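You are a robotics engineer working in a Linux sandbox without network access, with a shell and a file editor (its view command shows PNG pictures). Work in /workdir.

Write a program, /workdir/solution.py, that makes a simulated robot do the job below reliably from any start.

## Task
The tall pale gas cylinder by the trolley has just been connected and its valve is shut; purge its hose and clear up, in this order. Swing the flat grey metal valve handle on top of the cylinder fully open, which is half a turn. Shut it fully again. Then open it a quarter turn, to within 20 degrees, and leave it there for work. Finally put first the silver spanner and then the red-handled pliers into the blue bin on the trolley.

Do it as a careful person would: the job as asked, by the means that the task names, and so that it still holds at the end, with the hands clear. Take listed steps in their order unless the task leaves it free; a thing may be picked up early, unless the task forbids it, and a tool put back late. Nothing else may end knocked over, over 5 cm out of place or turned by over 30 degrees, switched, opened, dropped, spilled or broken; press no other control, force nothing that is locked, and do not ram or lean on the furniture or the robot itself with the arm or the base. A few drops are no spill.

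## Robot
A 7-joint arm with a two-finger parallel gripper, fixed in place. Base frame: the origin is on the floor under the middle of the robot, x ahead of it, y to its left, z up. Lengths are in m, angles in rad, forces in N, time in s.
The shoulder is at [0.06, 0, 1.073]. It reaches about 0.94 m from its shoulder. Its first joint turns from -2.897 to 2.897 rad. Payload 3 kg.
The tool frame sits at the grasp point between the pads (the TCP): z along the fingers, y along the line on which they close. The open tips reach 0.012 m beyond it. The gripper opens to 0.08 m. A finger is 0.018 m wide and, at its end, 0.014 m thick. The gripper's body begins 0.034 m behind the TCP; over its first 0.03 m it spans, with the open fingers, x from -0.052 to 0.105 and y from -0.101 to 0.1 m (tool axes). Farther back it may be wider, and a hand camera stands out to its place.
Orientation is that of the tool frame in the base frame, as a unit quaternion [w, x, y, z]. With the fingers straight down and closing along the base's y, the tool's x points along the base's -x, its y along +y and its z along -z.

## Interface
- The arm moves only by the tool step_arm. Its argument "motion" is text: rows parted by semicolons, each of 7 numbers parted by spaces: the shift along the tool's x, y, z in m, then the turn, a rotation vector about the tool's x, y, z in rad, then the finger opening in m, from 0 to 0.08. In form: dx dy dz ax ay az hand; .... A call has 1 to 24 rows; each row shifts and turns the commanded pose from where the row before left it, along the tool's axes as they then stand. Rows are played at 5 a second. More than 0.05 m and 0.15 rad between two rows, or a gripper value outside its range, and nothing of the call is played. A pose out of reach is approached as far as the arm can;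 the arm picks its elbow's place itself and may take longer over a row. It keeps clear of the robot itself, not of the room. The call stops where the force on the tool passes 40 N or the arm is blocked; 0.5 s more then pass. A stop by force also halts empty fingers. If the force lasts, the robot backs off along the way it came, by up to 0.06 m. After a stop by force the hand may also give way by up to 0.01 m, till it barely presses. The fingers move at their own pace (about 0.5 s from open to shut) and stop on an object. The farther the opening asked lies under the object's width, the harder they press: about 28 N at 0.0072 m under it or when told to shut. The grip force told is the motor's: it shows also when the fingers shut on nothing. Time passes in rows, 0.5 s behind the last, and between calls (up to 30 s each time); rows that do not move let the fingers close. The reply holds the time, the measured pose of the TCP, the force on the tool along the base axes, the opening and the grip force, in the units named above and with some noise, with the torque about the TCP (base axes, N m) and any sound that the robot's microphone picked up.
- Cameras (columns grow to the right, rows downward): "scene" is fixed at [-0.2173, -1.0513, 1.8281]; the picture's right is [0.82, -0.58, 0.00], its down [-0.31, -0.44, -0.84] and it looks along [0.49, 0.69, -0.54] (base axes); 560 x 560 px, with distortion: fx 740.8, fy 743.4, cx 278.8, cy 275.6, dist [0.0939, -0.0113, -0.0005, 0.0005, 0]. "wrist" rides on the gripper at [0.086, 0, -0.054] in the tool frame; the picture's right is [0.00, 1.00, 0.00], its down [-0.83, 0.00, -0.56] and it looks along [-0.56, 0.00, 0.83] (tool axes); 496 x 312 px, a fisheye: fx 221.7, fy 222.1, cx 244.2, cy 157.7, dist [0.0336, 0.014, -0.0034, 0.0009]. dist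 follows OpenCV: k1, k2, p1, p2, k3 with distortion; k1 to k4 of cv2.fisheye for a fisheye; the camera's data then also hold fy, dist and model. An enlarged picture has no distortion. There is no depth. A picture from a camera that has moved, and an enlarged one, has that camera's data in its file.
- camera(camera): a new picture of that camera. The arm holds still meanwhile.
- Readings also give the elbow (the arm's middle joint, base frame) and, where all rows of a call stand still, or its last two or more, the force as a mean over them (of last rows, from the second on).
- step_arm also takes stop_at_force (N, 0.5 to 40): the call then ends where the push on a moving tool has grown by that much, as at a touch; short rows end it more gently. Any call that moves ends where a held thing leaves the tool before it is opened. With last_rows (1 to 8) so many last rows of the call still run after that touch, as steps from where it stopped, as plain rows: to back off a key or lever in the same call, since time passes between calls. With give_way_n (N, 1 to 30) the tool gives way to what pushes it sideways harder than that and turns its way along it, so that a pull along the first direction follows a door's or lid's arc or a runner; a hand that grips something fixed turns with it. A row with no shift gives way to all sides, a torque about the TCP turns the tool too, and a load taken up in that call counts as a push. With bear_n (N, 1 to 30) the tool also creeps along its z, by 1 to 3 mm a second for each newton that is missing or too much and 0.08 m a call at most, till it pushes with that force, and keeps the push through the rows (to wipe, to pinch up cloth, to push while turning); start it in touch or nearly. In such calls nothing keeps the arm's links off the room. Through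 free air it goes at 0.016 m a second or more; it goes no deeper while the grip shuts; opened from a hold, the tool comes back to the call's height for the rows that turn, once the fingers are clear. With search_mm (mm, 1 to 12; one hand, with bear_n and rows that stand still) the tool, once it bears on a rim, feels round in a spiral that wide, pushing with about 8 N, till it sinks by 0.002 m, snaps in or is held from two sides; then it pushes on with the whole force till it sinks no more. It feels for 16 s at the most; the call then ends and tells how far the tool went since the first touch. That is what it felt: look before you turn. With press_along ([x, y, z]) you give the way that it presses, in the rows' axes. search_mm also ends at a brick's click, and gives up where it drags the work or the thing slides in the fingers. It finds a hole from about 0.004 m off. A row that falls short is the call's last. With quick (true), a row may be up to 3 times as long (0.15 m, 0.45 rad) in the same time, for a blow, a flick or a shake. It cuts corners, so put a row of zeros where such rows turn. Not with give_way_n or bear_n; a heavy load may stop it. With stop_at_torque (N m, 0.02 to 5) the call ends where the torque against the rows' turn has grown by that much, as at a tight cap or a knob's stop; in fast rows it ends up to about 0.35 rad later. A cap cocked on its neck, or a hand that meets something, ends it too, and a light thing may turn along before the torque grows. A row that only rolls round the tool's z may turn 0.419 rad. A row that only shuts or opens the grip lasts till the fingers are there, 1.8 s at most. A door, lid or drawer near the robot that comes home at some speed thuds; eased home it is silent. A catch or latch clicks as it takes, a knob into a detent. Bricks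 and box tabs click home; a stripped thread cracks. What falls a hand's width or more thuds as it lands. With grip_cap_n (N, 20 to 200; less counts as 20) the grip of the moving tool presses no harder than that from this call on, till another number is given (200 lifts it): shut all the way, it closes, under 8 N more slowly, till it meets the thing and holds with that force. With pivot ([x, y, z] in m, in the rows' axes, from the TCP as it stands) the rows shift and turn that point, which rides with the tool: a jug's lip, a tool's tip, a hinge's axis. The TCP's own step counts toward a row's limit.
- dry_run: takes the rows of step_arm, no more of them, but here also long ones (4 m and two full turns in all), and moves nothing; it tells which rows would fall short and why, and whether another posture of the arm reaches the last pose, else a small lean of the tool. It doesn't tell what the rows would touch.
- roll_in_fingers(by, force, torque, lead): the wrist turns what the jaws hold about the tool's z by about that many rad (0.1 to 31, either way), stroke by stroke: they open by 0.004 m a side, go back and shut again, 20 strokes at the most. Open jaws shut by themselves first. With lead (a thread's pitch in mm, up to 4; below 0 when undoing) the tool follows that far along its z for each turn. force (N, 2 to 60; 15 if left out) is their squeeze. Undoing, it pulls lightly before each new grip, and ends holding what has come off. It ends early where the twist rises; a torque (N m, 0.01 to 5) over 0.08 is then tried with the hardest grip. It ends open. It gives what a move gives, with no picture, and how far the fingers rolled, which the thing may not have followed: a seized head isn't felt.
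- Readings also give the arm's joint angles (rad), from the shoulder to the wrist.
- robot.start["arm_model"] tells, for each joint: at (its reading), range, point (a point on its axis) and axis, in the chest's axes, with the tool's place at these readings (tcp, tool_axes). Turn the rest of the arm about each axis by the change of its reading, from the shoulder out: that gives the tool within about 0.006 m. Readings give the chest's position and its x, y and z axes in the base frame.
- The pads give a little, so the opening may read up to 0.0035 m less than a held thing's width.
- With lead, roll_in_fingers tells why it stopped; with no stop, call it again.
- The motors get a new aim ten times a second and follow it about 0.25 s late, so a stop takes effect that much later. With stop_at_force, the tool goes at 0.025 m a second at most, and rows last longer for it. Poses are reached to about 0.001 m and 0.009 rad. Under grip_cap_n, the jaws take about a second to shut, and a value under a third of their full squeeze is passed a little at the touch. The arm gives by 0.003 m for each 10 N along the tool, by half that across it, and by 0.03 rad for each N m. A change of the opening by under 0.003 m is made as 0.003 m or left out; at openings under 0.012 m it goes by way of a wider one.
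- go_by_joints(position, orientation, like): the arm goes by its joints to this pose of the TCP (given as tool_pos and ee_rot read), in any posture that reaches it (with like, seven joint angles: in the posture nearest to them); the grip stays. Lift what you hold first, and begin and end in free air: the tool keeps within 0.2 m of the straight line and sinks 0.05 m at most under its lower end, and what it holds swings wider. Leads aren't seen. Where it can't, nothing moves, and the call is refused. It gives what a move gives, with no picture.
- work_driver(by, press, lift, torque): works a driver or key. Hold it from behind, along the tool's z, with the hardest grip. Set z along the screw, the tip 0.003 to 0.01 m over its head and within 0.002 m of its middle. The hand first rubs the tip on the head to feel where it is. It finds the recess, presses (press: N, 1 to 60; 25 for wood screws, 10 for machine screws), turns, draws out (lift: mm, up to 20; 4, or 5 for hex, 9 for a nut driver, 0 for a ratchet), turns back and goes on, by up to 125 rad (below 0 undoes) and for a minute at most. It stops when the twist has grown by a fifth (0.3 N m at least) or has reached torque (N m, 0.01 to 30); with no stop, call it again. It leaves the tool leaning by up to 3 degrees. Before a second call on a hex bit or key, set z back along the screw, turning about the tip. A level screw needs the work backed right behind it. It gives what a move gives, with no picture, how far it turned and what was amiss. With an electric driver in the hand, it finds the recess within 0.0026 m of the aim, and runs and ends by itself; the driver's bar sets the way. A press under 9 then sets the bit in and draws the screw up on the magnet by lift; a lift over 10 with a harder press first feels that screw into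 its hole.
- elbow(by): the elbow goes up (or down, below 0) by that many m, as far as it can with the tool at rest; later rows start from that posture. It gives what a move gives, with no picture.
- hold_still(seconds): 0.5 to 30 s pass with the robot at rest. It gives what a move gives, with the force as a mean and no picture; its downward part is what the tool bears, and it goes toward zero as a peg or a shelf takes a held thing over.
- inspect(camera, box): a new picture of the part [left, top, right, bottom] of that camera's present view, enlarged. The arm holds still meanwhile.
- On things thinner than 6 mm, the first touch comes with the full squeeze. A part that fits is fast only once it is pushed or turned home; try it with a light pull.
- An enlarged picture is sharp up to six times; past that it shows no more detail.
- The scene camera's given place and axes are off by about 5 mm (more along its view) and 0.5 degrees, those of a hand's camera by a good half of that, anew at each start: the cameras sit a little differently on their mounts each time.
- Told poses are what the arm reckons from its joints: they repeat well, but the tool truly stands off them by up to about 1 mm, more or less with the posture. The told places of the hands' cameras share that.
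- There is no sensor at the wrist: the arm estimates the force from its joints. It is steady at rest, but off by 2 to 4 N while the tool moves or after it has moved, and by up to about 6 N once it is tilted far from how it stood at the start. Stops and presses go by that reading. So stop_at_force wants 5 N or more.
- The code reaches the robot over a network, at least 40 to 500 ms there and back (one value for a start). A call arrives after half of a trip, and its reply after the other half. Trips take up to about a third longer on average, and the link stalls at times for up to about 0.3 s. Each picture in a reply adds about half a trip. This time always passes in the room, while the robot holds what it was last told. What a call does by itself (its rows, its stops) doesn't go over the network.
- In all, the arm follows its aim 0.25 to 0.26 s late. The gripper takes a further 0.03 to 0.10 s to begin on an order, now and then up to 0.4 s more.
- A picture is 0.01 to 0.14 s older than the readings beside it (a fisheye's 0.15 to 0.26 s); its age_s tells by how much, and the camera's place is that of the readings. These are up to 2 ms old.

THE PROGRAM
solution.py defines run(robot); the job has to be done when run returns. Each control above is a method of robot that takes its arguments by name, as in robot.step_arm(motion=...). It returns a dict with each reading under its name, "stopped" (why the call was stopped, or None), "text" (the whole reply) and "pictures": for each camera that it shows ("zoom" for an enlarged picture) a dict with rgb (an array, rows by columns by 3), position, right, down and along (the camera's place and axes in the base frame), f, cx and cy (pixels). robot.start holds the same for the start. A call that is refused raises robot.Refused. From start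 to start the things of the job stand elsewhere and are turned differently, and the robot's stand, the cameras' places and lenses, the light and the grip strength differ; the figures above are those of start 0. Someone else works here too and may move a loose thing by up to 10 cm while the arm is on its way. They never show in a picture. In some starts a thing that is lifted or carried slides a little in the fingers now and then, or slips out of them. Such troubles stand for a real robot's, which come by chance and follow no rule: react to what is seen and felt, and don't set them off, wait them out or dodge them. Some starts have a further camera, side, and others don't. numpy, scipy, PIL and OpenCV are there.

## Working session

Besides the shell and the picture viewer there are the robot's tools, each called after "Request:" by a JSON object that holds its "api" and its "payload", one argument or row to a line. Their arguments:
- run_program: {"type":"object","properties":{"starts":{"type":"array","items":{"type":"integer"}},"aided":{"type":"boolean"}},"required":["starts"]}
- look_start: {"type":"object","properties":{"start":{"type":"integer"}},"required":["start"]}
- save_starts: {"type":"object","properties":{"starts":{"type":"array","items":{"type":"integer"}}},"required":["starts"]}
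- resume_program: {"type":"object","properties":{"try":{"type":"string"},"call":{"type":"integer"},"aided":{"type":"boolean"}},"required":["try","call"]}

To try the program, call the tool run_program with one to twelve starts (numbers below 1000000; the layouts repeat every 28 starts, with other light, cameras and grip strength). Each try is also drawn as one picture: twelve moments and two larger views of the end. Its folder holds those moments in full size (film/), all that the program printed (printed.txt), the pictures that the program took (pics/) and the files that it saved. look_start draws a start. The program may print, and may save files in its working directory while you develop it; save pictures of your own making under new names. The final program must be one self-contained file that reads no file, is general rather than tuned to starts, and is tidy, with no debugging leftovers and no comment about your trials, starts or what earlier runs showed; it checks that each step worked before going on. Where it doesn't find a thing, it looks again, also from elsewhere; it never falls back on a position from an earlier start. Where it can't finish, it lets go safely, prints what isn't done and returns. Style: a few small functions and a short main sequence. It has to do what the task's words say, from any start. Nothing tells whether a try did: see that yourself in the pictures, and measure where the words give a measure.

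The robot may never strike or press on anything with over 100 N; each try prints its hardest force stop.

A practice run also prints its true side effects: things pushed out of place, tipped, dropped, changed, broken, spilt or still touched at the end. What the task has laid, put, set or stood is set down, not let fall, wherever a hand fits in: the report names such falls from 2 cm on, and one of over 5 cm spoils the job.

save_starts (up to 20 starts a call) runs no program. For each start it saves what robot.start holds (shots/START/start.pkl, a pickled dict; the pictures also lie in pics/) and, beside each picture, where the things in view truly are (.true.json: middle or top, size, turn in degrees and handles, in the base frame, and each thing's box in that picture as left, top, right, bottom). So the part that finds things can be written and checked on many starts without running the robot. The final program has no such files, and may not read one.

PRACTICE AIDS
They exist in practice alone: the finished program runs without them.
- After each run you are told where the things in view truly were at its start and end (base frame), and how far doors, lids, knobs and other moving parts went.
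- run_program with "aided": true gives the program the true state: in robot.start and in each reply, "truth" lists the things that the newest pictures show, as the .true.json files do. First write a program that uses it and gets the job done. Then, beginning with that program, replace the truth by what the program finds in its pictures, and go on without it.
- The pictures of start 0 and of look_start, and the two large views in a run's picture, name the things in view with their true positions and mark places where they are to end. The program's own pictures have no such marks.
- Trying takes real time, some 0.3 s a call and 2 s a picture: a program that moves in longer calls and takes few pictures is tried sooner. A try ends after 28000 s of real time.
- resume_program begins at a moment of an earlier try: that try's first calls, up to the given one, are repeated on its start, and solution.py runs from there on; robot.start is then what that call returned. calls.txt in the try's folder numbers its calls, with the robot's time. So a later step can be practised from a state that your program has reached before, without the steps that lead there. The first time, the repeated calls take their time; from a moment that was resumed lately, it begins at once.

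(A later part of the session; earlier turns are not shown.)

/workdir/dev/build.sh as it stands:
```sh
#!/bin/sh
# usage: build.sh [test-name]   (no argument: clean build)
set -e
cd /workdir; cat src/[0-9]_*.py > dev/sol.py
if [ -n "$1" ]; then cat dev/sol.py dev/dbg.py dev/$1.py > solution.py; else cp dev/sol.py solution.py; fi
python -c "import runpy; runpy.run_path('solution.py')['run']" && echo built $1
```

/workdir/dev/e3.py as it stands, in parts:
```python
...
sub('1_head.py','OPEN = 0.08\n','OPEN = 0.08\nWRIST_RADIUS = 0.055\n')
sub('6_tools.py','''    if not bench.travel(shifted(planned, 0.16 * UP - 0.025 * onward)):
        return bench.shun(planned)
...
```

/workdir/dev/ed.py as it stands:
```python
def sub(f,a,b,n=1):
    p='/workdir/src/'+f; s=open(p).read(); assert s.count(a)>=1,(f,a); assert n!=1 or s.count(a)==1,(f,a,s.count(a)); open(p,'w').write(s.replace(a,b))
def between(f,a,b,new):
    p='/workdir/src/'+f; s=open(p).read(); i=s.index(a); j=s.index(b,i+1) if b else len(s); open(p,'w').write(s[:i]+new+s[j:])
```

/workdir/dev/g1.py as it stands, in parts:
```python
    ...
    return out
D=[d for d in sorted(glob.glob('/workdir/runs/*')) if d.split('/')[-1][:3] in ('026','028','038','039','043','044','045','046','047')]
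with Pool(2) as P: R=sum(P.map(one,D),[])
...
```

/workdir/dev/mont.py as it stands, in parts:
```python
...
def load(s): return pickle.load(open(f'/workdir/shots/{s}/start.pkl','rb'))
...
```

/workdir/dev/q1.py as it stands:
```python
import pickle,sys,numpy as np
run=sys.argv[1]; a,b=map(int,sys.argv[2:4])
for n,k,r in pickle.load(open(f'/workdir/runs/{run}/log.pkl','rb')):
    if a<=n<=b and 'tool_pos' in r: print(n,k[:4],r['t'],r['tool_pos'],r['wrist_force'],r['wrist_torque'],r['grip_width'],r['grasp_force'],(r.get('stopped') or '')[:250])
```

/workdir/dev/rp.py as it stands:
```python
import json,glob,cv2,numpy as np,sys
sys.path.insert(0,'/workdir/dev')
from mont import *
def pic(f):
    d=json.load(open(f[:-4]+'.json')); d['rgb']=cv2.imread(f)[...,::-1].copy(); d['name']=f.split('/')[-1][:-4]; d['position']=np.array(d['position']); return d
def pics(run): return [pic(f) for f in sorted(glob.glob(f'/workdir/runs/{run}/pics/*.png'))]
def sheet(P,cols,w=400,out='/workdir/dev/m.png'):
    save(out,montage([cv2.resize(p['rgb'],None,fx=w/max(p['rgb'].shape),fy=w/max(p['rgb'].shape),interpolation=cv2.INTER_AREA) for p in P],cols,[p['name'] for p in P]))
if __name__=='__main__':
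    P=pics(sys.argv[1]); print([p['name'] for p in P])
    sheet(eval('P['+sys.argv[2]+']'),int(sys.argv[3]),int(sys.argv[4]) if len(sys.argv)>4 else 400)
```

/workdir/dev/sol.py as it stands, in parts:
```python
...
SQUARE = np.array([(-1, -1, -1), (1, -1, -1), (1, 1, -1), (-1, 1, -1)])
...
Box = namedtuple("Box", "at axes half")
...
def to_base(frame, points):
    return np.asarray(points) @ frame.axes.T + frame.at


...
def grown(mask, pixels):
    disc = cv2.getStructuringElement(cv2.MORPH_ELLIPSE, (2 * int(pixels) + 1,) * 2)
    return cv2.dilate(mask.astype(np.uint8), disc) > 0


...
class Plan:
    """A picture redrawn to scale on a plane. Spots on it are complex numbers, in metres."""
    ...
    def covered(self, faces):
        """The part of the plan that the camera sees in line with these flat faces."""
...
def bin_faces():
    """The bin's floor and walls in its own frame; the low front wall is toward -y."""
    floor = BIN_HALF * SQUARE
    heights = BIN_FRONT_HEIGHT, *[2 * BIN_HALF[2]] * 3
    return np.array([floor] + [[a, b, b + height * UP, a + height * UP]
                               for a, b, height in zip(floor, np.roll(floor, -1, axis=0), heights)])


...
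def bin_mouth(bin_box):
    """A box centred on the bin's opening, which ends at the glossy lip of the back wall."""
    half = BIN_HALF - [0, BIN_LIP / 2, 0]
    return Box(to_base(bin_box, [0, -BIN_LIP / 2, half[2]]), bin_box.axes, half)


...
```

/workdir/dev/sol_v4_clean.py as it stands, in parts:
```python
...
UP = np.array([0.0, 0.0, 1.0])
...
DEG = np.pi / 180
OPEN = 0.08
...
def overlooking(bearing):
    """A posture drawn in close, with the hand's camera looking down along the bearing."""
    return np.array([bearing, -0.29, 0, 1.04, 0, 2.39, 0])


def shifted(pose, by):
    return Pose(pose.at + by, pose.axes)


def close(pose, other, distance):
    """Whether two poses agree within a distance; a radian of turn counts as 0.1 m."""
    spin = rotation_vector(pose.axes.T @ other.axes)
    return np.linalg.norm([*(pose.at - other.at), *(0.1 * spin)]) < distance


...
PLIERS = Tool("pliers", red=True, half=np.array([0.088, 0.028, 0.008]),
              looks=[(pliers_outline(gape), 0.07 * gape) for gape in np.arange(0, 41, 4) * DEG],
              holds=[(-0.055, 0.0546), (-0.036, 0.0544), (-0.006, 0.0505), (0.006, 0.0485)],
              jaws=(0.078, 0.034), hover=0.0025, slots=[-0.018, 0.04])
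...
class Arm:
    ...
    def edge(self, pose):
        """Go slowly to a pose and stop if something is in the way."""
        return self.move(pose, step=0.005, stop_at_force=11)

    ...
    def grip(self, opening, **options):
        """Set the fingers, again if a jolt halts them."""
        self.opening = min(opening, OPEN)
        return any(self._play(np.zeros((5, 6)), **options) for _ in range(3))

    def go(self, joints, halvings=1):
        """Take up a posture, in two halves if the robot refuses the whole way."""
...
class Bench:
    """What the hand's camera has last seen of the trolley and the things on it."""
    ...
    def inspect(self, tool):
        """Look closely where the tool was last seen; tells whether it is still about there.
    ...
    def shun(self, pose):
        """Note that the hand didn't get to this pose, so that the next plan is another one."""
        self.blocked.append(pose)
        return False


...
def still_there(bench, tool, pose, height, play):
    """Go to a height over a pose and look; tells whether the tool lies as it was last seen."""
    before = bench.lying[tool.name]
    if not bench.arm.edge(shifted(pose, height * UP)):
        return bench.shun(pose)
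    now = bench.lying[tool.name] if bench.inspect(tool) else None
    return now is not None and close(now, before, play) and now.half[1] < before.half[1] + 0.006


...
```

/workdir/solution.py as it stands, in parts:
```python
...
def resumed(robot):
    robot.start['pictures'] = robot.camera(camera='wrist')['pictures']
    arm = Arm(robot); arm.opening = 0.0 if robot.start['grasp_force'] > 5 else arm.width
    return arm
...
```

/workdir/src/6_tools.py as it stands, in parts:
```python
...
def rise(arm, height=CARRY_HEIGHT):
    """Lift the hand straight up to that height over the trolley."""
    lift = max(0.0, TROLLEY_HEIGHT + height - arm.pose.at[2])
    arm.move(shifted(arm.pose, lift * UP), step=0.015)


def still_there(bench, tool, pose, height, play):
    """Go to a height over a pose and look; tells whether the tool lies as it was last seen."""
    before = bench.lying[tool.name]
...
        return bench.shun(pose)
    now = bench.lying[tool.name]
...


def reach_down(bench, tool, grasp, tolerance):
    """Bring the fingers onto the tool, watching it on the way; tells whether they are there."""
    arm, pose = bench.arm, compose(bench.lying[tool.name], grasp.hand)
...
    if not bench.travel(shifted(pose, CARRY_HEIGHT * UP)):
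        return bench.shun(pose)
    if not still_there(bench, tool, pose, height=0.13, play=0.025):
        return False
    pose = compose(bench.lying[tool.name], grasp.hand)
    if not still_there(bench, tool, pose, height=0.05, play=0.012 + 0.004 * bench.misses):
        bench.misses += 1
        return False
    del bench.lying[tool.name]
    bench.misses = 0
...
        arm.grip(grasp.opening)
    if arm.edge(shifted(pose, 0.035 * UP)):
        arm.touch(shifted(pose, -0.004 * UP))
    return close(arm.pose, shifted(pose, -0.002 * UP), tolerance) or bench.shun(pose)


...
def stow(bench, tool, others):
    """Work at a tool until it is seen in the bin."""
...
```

View /workdir/dev/m.png

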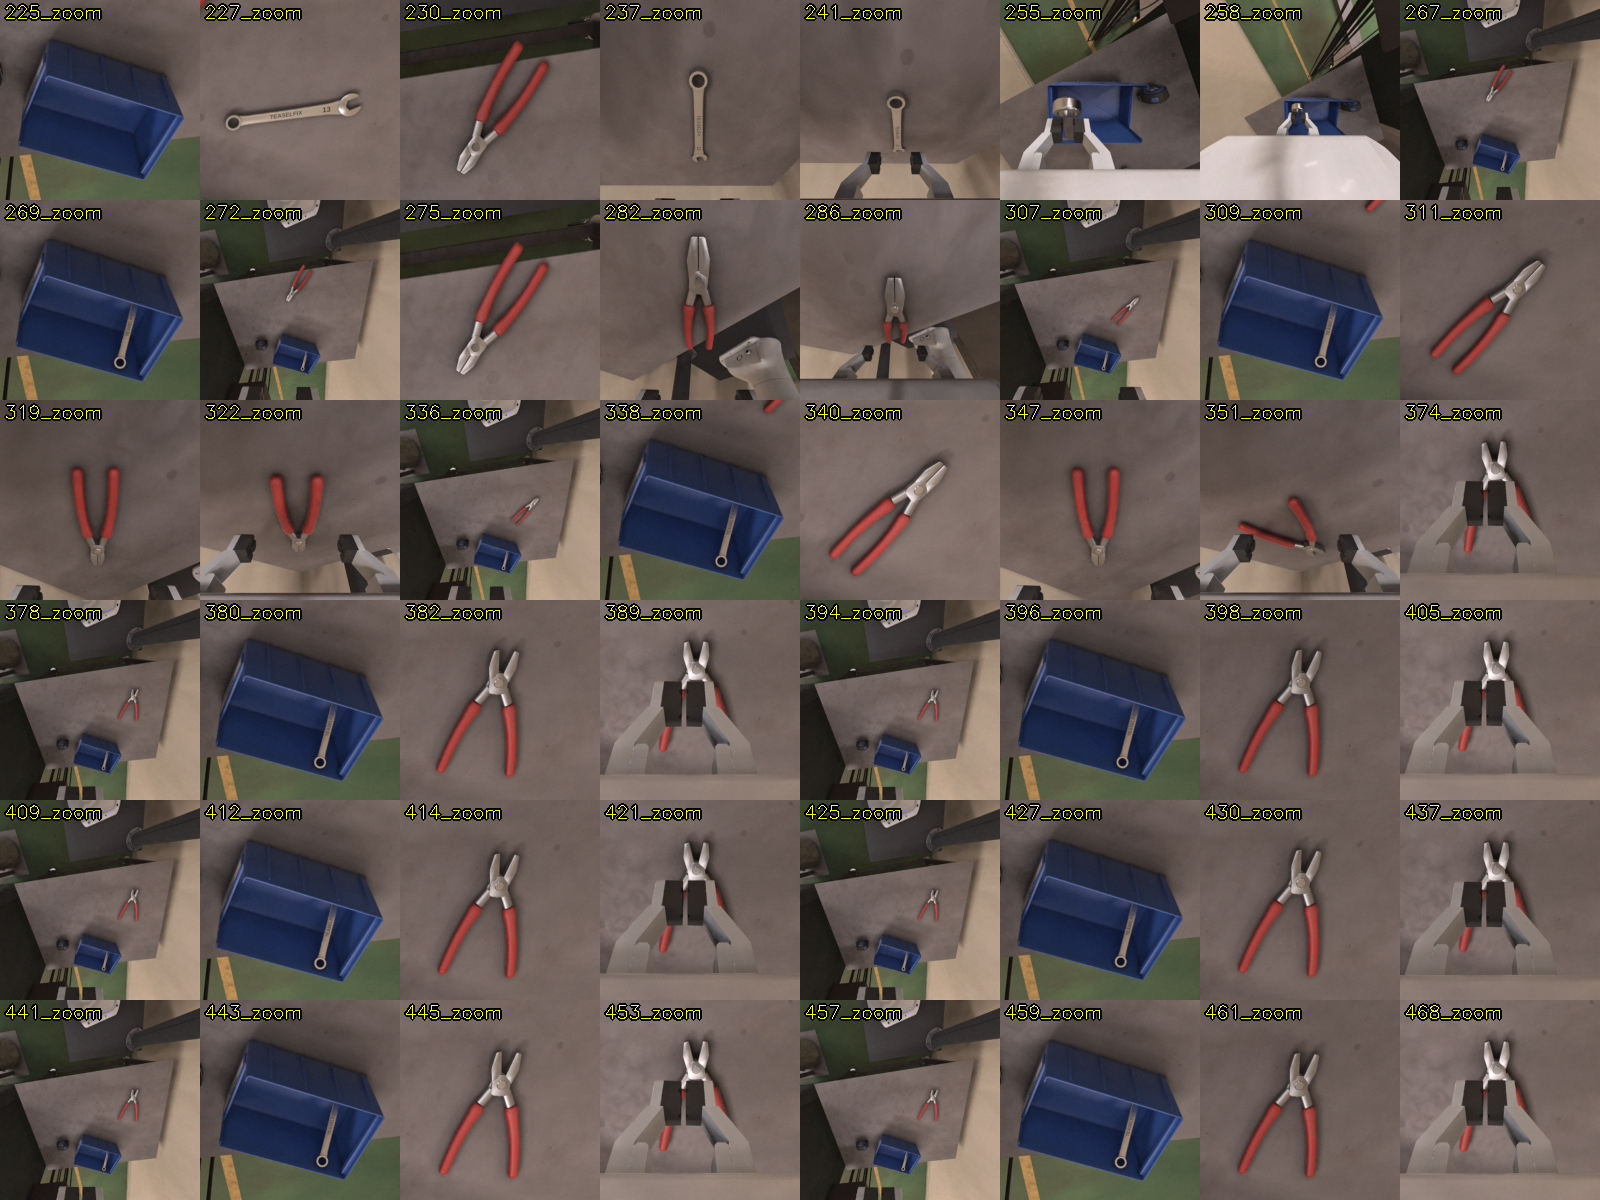

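```bash
cd /workdir/dev; cmp ../solution.py sol_v4_clean.py && echo unchanged; python - <<'E'
from ed import *
between('6_tools.py','    if not bench.arm.edge(shifted(pose, height * UP)):','\n\ndef reach_down','''    if not (bench.arm.edge(shifted(pose, height * UP)) and bench.inspect(tool)):
        return bench.shun(pose)
    now = bench.lying[tool.name]
    return close(now, before, play) and now.half[1] < before.half[1] + 0.006
''')
sub('6_tools.py','''    arm.grip(grasp.opening)
    if not bench.travel''','''    arm.grip(grasp.opening if grasp.width else OPEN)    # shut fingers would hide the tool
    if not bench.travel''')
sub('6_tools.py','''    bench.misses = 0
''','''    bench.misses = 0
    if not grasp.width:
        arm.grip(grasp.opening)
''')
E
cat > t5.py <<'E'
@debug
def run(robot):
    arm = resumed(robot); arm.grip(OPEN); rise(arm); arm.go(overlooking(80 * DEG)); bench = Bench(arm)
    try: stow(bench, PLIERS, [])
    except Failed as e: print('Not done', e)
E
cd ..; sed -n 14,48p src/6_tools.py; dev/build.sh t5
```

```text
unchanged

def still_there(bench, tool, pose, height, play):
    """Go to a height over a pose and look; tells whether the tool lies as it was last seen."""
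    before = bench.lying[tool.name]
    if not (bench.arm.edge(shifted(pose, height * UP)) and bench.inspect(tool)):
        return bench.shun(pose)
    now = bench.lying[tool.name]
    return close(now, before, play) and now.half[1] < before.half[1] + 0.006


def reach_down(bench, tool, grasp, tolerance):
    """Bring the fingers onto the tool, watching it on the way; tells whether they are there."""
    arm, pose = bench.arm, compose(bench.lying[tool.name], grasp.hand)
    arm.grip(grasp.opening if grasp.width else OPEN)    # shut fingers would hide the tool
    if not bench.travel(shifted(pose, CARRY_HEIGHT * UP)):
        return bench.shun(pose)
    if not still_there(bench, tool, pose, height=0.13, play=0.025):
        return False
    pose = compose(bench.lying[tool.name], grasp.hand)
    if not still_there(bench, tool, pose, height=0.05, play=0.012 + 0.004 * bench.misses):
        bench.misses += 1
        return False
    del bench.lying[tool.name]
    bench.misses = 0
    if not grasp.width:
        arm.grip(grasp.opening)
    if arm.edge(shifted(pose, 0.035 * UP)):
        arm.touch(shifted(pose, -0.004 * UP))
    return close(arm.pose, shifted(pose, -0.002 * UP), tolerance) or bench.shun(pose)


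def slide_free(bench, tool, grasp):
    """Draw a tool that the fingers can't get round into the open, with their tips on it."""
    arm = bench.arm
    if reach_down(bench, tool, grasp, tolerance=0.025):
built t5
```

Request:
{"api": "resume_program", "payload": {
  "try": "050_start171",
  "call": 303,
  "aided": true
}}

```text
start 171: the program ran to its end; ended at 919 s after 66 calls; force stops 0; side effects: pliers was dropped, not set down; pliers was let fall 14 cm into its place; picture: runs/051_start171/film.png
truly, at the start (base frame, m): gas cylinder valve middle [0.794, 0.1, 1.391], turned to 0.0 degrees (shut 0.0, open 180.0); spanner middle [0.306, 0.463, 0.853], turned 173.0 degrees; parts bin middle [0.083, 0.692, 0.911], turned 62.0 degrees; pliers middle [0.044, 0.319, 0.857], turned 50.0 degrees
truly, at the end (base frame, m): gas cylinder valve middle [0.794, 0.1, 1.391], turned to 89.1 degrees (shut 0.0, open 180.0); spanner middle [0.025, 0.726, 0.909], turned -116.0 degrees; parts bin middle [0.085, 0.695, 0.911], turned 64.0 degrees; pliers middle [0.095, 0.56, 0.922], turned -119.0 degrees
truly, parts that move: gas cylinder valve turns from 0 (shut) to 180 (open) degrees: 0 at the start, 0 to 180 on the way, 89.1 at the end
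squeeze_shut ! #26 (0.078 180 -20) w0.0218; shows_in_bin ! #34 False; pick_up ! #55 pliers (-0.055 180 -12) True w0.0540; stop! 56 the held thing left the tool; the commanded pose is now the measured o [0.0673, 0.5443, 1.1193] [2.0, -0.4, 1.2]; ! 56 {'heard': 'thud'}; lower_into_bin ! #56 (-1, -0.018) False z1.119 w0.0000; shows_in_bin ! #66 True
```

```bash
cd /workdir; grep -v "fit_bin\|clutter" runs/051_*/log.txt | cut -c1-150; dev/build.sh
```

```text
fit_camera 0.48 [0.007 0.001 0.005]
fit_tool #9 pliers 0.61 [-0.124  0.445  0.857] y-101 h0.057 true [-0.143, 0.452, 0.857] y-88.0 t1 [0.847, 0.866]
fit_tool #11 pliers 0.61 [-0.125  0.446  0.857] y-102 h0.057 true [-0.143, 0.452, 0.857] y-88.0 t1 [0.847, 0.866]
fit_tool #18 pliers 0.41 [-0.125  0.452  0.857] y-102 h0.057 true [-0.143, 0.452, 0.857] y-88.0 t1 [0.847, 0.866]
fit_tool #21 pliers 0.38 [-0.125  0.45   0.857] y-102 h0.057 true [-0.143, 0.452, 0.857] y-88.0 t1 [0.847, 0.866]
stop 24 stopped in row 2: the force on the tool changed by as much as was aske [-0.1407, 0.3754, 0.863] [1.5, -0.9, 1.7]
squeeze_shut ! #26 (0.078 180 -20) w0.0218
inhand #27 w0.0218 z0.866 tilt 1 rel [ 0.079 -0.007 -0.019] foot [0.847, 0.866]
shows_in_bin ! #34 False
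fit_tool #34 pliers 0.63 [-0.124  0.449  0.857] y-101 h0.028 true [-0.132, 0.456, 0.857] y-101.0 t1 [0.847, 0.866]
fit_tool #36 pliers 0.64 [-0.124  0.45   0.857] y-102 h0.028 true [-0.132, 0.456, 0.857] y-101.0 t1 [0.847, 0.866]
fit_tool #43 pliers 0.67 [-0.126  0.453  0.857] y-101 h0.028 true [-0.132, 0.456, 0.857] y-101.0 t1 [0.847, 0.866]
fit_tool #46 pliers 0.62 [-0.126  0.453  0.857] y-101 h0.028 true [-0.132, 0.456, 0.857] y-101.0 t1 [0.847, 0.866]
inhand #54 w0.0540 z1.039 tilt 1 rel [-0.051 -0.006  0.019] foot [1.021, 1.039]
pick_up ! #55 pliers (-0.055 180 -12) True w0.0540
stop! 56 the held thing left the tool; the commanded pose is now the measured o [0.0673, 0.5443, 1.1193] [2.0, -0.4, 1.2]
! 56 {'heard': 'thud'}
lower_into_bin ! #56 (-1, -0.018) False z1.119 w0.0000
inhand #57 w0.0000 z1.119 tilt 60 rel [0.027 0.019 0.197] foot [0.844, 1.001]
inhand #59 w0.0000 z1.119 tilt 60 rel [0.028 0.02  0.197] foot [0.844, 1.001]
shows_in_bin ! #66 True
fit_tool #66 pliers 0.29 [0.122 0.592 0.982] y79 h0.028 true [0.095, 0.56, 0.922] y-119.0 t60 [0.844, 1.001]
fit_tool #66 pliers 0.31 [0.118 0.583 0.857] y-123 h0.062 true [0.095, 0.56, 0.922] y-119.0 t60 [0.844, 1.001]
built
```

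```bash
cd /workdir/dev; python q1.py 051_start171 46 60; python - <<'E'
import pickle,glob,numpy as np
for d in sorted(glob.glob('/workdir/runs/0[345]*/log.pkl')):
    L=pickle.load(open(d,'rb')); f=[r['grasp_force'] for n,k,r in L if r.get('grasp_force',0)>5]
    if f: print(d.split('/')[-2],np.median(f),end='; ')
E
python rp.py 051_start171 -12: 4 380 | tail -1
```

```text
47 step 884.6 [-0.1155, 0.5073, 0.8991] [1.6, 0.2, 0.5] [0.18, 0.14, 0.06] 0.0766 0.0 
48 step 890.2 [-0.1159, 0.5069, 0.8645] [1.7, -0.7, 2.3] [0.22, 0.11, -0.08] 0.0766 0.1 
49 step 891.8 [-0.1161, 0.507, 0.8621] [2.4, -1.8, 6.9] [0.3, 0.16, -0.05] 0.0766 0.0 
50 step 892.8 [-0.116, 0.507, 0.8622] [2.3, -1.1, 2.8] [0.28, 0.12, -0.09] 0.0766 0.1 
51 step 893.9 [-0.1162, 0.5071, 0.8649] [1.8, -1.0, 1.2] [0.29, 0.06, -0.12] 0.0766 0.0 
52 step 896.0 [-0.1156, 0.5068, 0.8645] [1.9, -1.8, 0.6] [0.29, 0.14, -0.09] 0.054 30.4 
53 step 899.2 [-0.117, 0.5073, 1.0386] [1.3, -1.2, -3.4] [0.22, 0.15, -0.14] 0.054 30.0 
55 step 901.5 [-0.117, 0.5074, 1.0385] [1.2, -1.3, -3.4] [0.22, 0.14, -0.13] 0.054 30.4 
56 go_b 903.4 [0.0673, 0.5443, 1.1193] [2.0, -0.4, 1.2] [0.2, 0.11, 0.08] 0.0 23.6 the held thing left the tool; the commanded pose is now the measured one
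58 step 905.7 [0.0666, 0.5443, 1.119] [1.9, -0.4, 1.2] [0.21, 0.11, 0.08] 0.0 23.6 
60 step 908.2 [0.0666, 0.5443, 1.119] [2.1, -0.5, 1.3] [0.22, 0.13, 0.08] 0.0141 0.1 
031_start73 22.0; 032_start73 21.9; 033_start73 21.5; 034_start73 21.6; 035_start73 21.5; 036_start73 21.7; 037_start73 21.8; 038_start57 31.0; 038_start59 25.9; 038_start65 33.0; 038_start73 21.9; 038_start74 28.0; 038_start77 32.9; 038_start78 33.9; 038_start79 30.9; 038_start80 32.0; 038_start81 34.0; 038_start82 22.0; 038_start83 32.0; 040_start106 33.9; 041_start106 33.95; 041_start108 29.9; 041_start111 41.9; 042_start100 29.0; 042_start101 42.0; 042_start102 39.0; 042_start103 22.0; 042_start104 24.9; 042_start105 32.9; 042_start106 33.9; 042_start107 26.05; 042_start108 30.0; 042_start109 37.0; 042_start110 24.9; 042_start57 31.0; 048_start162 24.0; 051_start171 30.1; ['354_wrist', '359_wrist', '362_zoom', '364_zoom', '372_zoom', '375_zoom', '381_wrist', '387_zoom', '389_zoom', '391_zoom', '398_zoom', '401_zoom', '410_wrist', '413_wrist', '415_wrist', '420_zoom', '422_zoom']
```

View /workdir/dev/m.png

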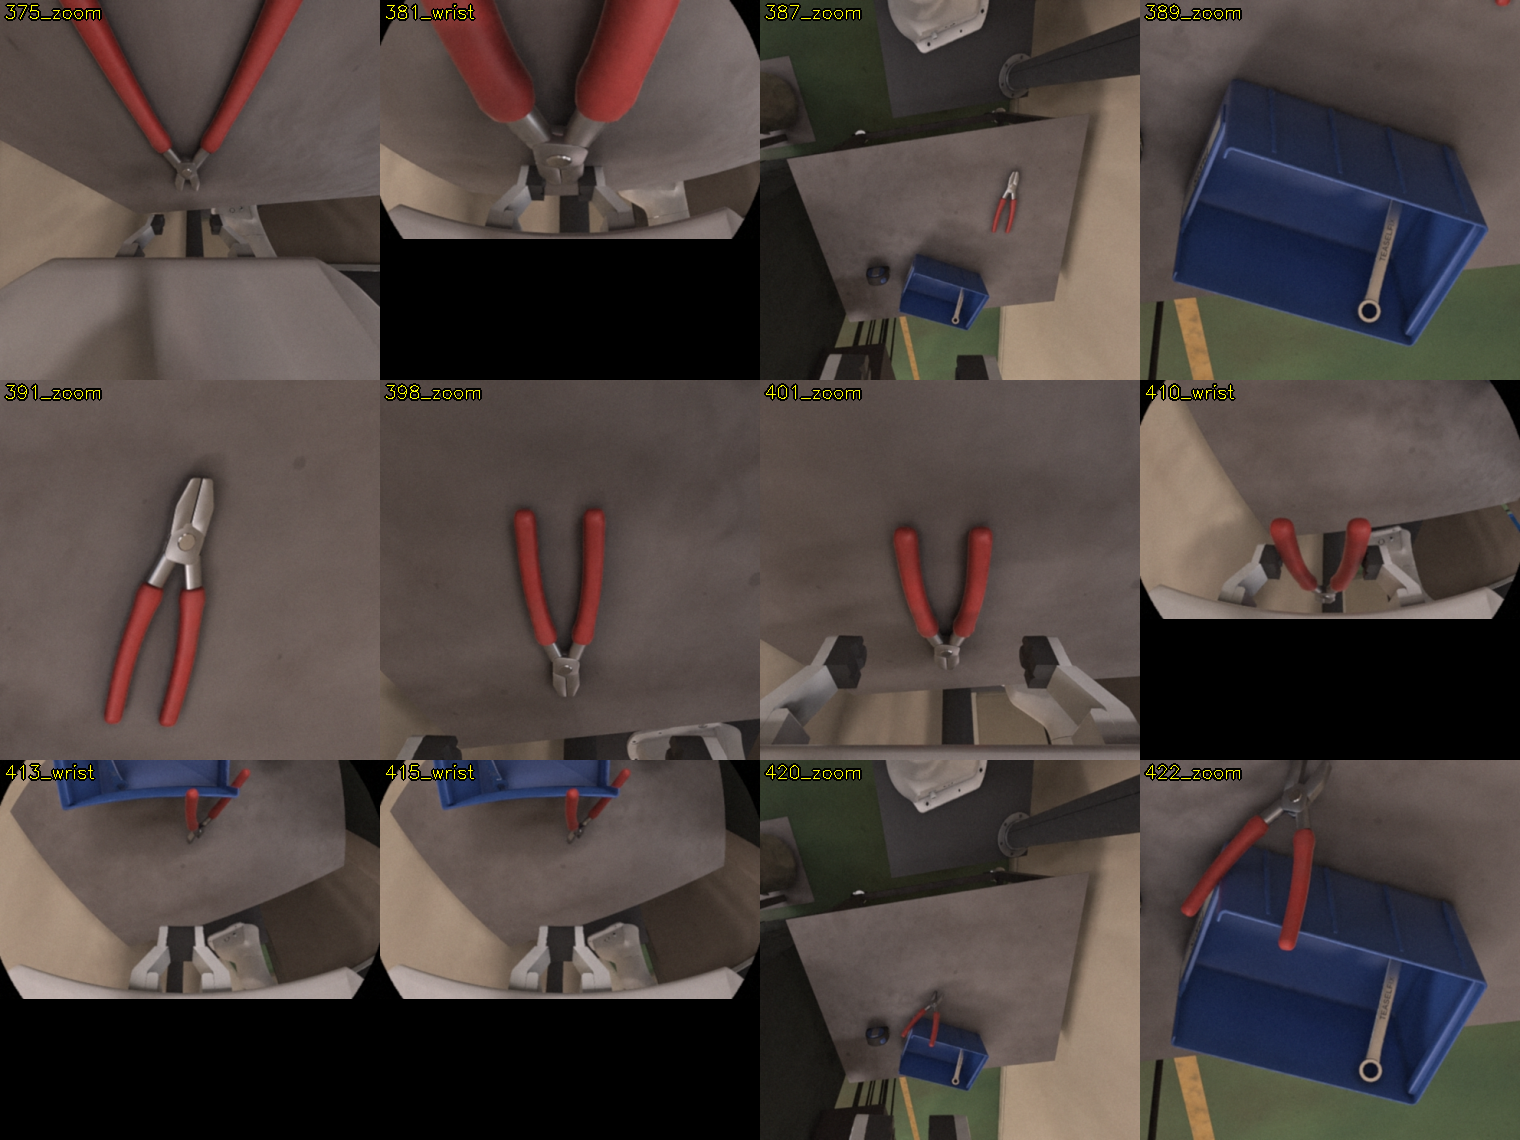

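```bash
cd /workdir/dev; sed -i "s/'046','047')/'046','047','050','051')/" g1.py; OMP_NUM_THREADS=1 python g1.py; cat > g6.py <<'E'
from rp import *
from sol import *
import pickle
def meas(p,b):
    plan, faces = Plan(p, b.at, 0.22, 0.001), to_base(b, bin_faces())
    mouth = bin_mouth(b)
    through = plan.covered(to_base(mouth, [SQUARE * mouth.half * [1, 1, 0]]))
    body = plan.covered(faces) & plan.seen & ~plan.covered(faces[1:2])
    inside, outside = ~grown(~(body & through), 8), ~grown(~(body & ~through), 8)
    paler = cv2.morphologyEx(plan.tint, cv2.MORPH_BLACKHAT, np.ones((21, 21)))
    pale=paler > np.maximum(0.3, plan.tint + 0.1)
    return [int((a&m).sum()) for m in (pale,plan.red) for a in (inside,outside)]
for run,f,b,kind,_ in pickle.load(open('bins.pkl','rb')):
    r=meas(pic(f),Box(*b))
    if r[1] or r[3]: print(run[:3],run[9:],f[-12:-9],kind[0],r,end=' | ')
E
python g6.py
```

```text
505 112
026 63 234 c [1192, 13, 0, 0] | 026 63 269 c [1191, 1, 0, 0] | 026 63 307 c [1198, 19, 0, 0] | 026 63 349 c [5085, 28, 2960, 0] | 026 64 006 f [0, 28, 0, 0] | 028 74 006 f [0, 443, 0, 0] | 038 59 010 f [0, 230, 0, 0] | 038 74 006 f [0, 344, 0, 0] | 038 78 274 c [360, 13, 0, 0] | 038 78 319 c [373, 16, 0, 0] | 038 78 363 c [4252, 16, 2984, 0] | 039 100 006 f [0, 6, 0, 0] | 039 102 202 c [0, 7, 0, 0] | 039 102 229 c [0, 12, 0, 0] | 039 102 273 c [151, 52, 0, 0] | 039 102 317 c [2603, 41, 1934, 0] | 039 103 246 c [150, 23, 0, 0] | 039 103 292 c [2767, 45, 2122, 0] | 039 110 006 f [0, 98, 0, 0] | 043 115 006 f [0, 94, 0, 0] | 043 117 212 c [0, 7, 0, 0] | 043 119 212 c [0, 19, 0, 0] | 043 119 239 c [0, 17, 0, 0] | 043 119 278 c [952, 50, 0, 0] | 043 119 317 c [955, 38, 0, 0] | 043 119 360 c [4887, 40, 2952, 0] | 044 125 006 f [0, 64, 0, 0] | 044 127 006 f [0, 9, 0, 0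] | 044 128 006 f [0, 70, 0, 0] | 044 130 226 c [0, 2, 0, 0] | 044 130 266 c [0, 1, 0, 0] | 044 130 359 c [2679, 3, 1979, 0] | 044 131 006 f [0, 36, 0, 0] | 044 131 229 c [97, 54, 0, 0] | 044 131 274 c [3119, 80, 2291, 0] | 045 125 006 f [0, 34, 0, 0] | 045 143 006 f [0, 89, 0, 0] | 045 145 006 f [0, 123, 0, 2] | 045 145 235 c [1056, 2, 0, 0] | 045 145 276 c [1081, 28, 0, 0] | 045 145 317 c [3681, 11, 2020, 0] | 046 147 264 c [1070, 2, 0, 0] | 046 151 006 f [0, 59, 0, 0] | 046 154 006 f [0, 5, 0, 0] | 046 156 006 f [0, 13, 0, 0] | 046 157 241 c [1310, 3, 0, 0] | 046 157 315 c [5505, 7, 3380, 0] | 047 159 235 c [58, 12, 0, 0] | 047 159 281 c [2845, 43, 2202, 0] | 047 162 292 c [241, 158, 0, 0] | 047 162 331 c [178, 147, 0, 0] | 047 162 372 c [4104, 210, 2905, 0] | 050 170 006 f [0, 7, 0, 0] | 050 171 006 f [0, 121, 0, 0] | 051 171 422 c [2213, 1141, 217, 1005] | 
```

```bash
cd /workdir; wc -l src/*.py; grep -n "def shows_in_bin" -B3 -A45 src/2_vision.py
```

```text
  133 src/1_head.py
  321 src/2_vision.py
  153 src/3_arm.py
  139 src/4_valve.py
  286 src/5_bench.py
  172 src/6_tools.py
   26 src/7_main.py
 1230 total
295-    return max((fit(*look) for look in tool.looks), key=lambda pair: pair[0])
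296-
297-
298:def shows_in_bin(picture, bin_box, tool):
299-    """Whether the bin's inside has red in it or, for a bright tool, small pale patches."""
300-    plan, faces = Plan(picture, bin_box.at, 0.22, 0.001), to_base(bin_box, bin_faces())
301-    mouth = bin_mouth(bin_box)
302-    through = plan.covered(to_base(mouth, [SQUARE * mouth.half * [1, 1, 0]]))
303-    inside = ~grown(~(through & plan.covered(faces) & plan.seen) | plan.covered(faces[1:2]), 8)
304-    if tool.red:
305-        return np.count_nonzero(inside & plan.red) > 200
306-    paler = cv2.morphologyEx(plan.tint, cv2.MORPH_BLACKHAT, np.ones((21, 21)))
307-    return np.count_nonzero(inside & (paler > np.maximum(0.3, plan.tint + 0.1))) > 15
308-
309-
310-def find_clutter(picture, top, bin_box):
311-    """Boxes round the bulky things beside the bin: dark like shadows, but with sharp edges."""
312-    plan = Plan(picture, [*top.at[:2], TROLLEY_HEIGHT + 0.01], 0.5, 0.004)
313-    free = plan.covered(to_base(top, [-SQUARE * (top.half - [0.02, 0.02, 0])]))
314-    free &= plan.seen & ~grown(plan.covered(to_base(bin_box, bin_faces())), 2)
315-    light = plan.rgb.mean(axis=2)
316-    dark = free & (plan.blue | (light < 0.62 * np.median(light[free])))
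317-    bulky = cv2.blur(1.0 * dark, (9, 9)) > 0.7
318-    sharp = cv2.blur(free * np.abs(plan.edges), (15, 15)) > 0.45
319-    middles = cv2.connectedComponentsWithStats(grown(bulky & sharp, 3).astype(np.uint8))[3][1:]
320-    return [Box(plan.points[round(row), round(column)] + (CLUTTER_HALF[2] - 0.01) * UP,
321-                top.axes, CLUTTER_HALF) for column, row in middles]
```

```bash
cd /workdir; cat dev/q1.py; cat dev/build.sh; cat dev/ed.py
```

```text
import pickle,sys,numpy as np
run=sys.argv[1]; a,b=map(int,sys.argv[2:4])
for n,k,r in pickle.load(open(f'/workdir/runs/{run}/log.pkl','rb')):
    if a<=n<=b and 'tool_pos' in r: print(n,k[:4],r['t'],r['tool_pos'],r['wrist_force'],r['wrist_torque'],r['grip_width'],r['grasp_force'],(r.get('stopped') or '')[:250])
#!/bin/sh
# usage: build.sh [test-name]   (no argument: clean build)
set -e
cd /workdir; cat src/[0-9]_*.py > dev/sol.py
if [ -n "$1" ]; then cat dev/sol.py dev/dbg.py dev/$1.py > solution.py; else cp dev/sol.py solution.py; fi
python -c "import runpy; runpy.run_path('solution.py')['run']" && echo built $1
def sub(f,a,b,n=1):
    p='/workdir/src/'+f; s=open(p).read(); assert s.count(a)>=1,(f,a); assert n!=1 or s.count(a)==1,(f,a,s.count(a)); open(p,'w').write(s.replace(a,b))
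def between(f,a,b,new):
    p='/workdir/src/'+f; s=open(p).read(); i=s.index(a); j=s.index(b,i+1) if b else len(s); open(p,'w').write(s[:i]+new+s[j:])
```

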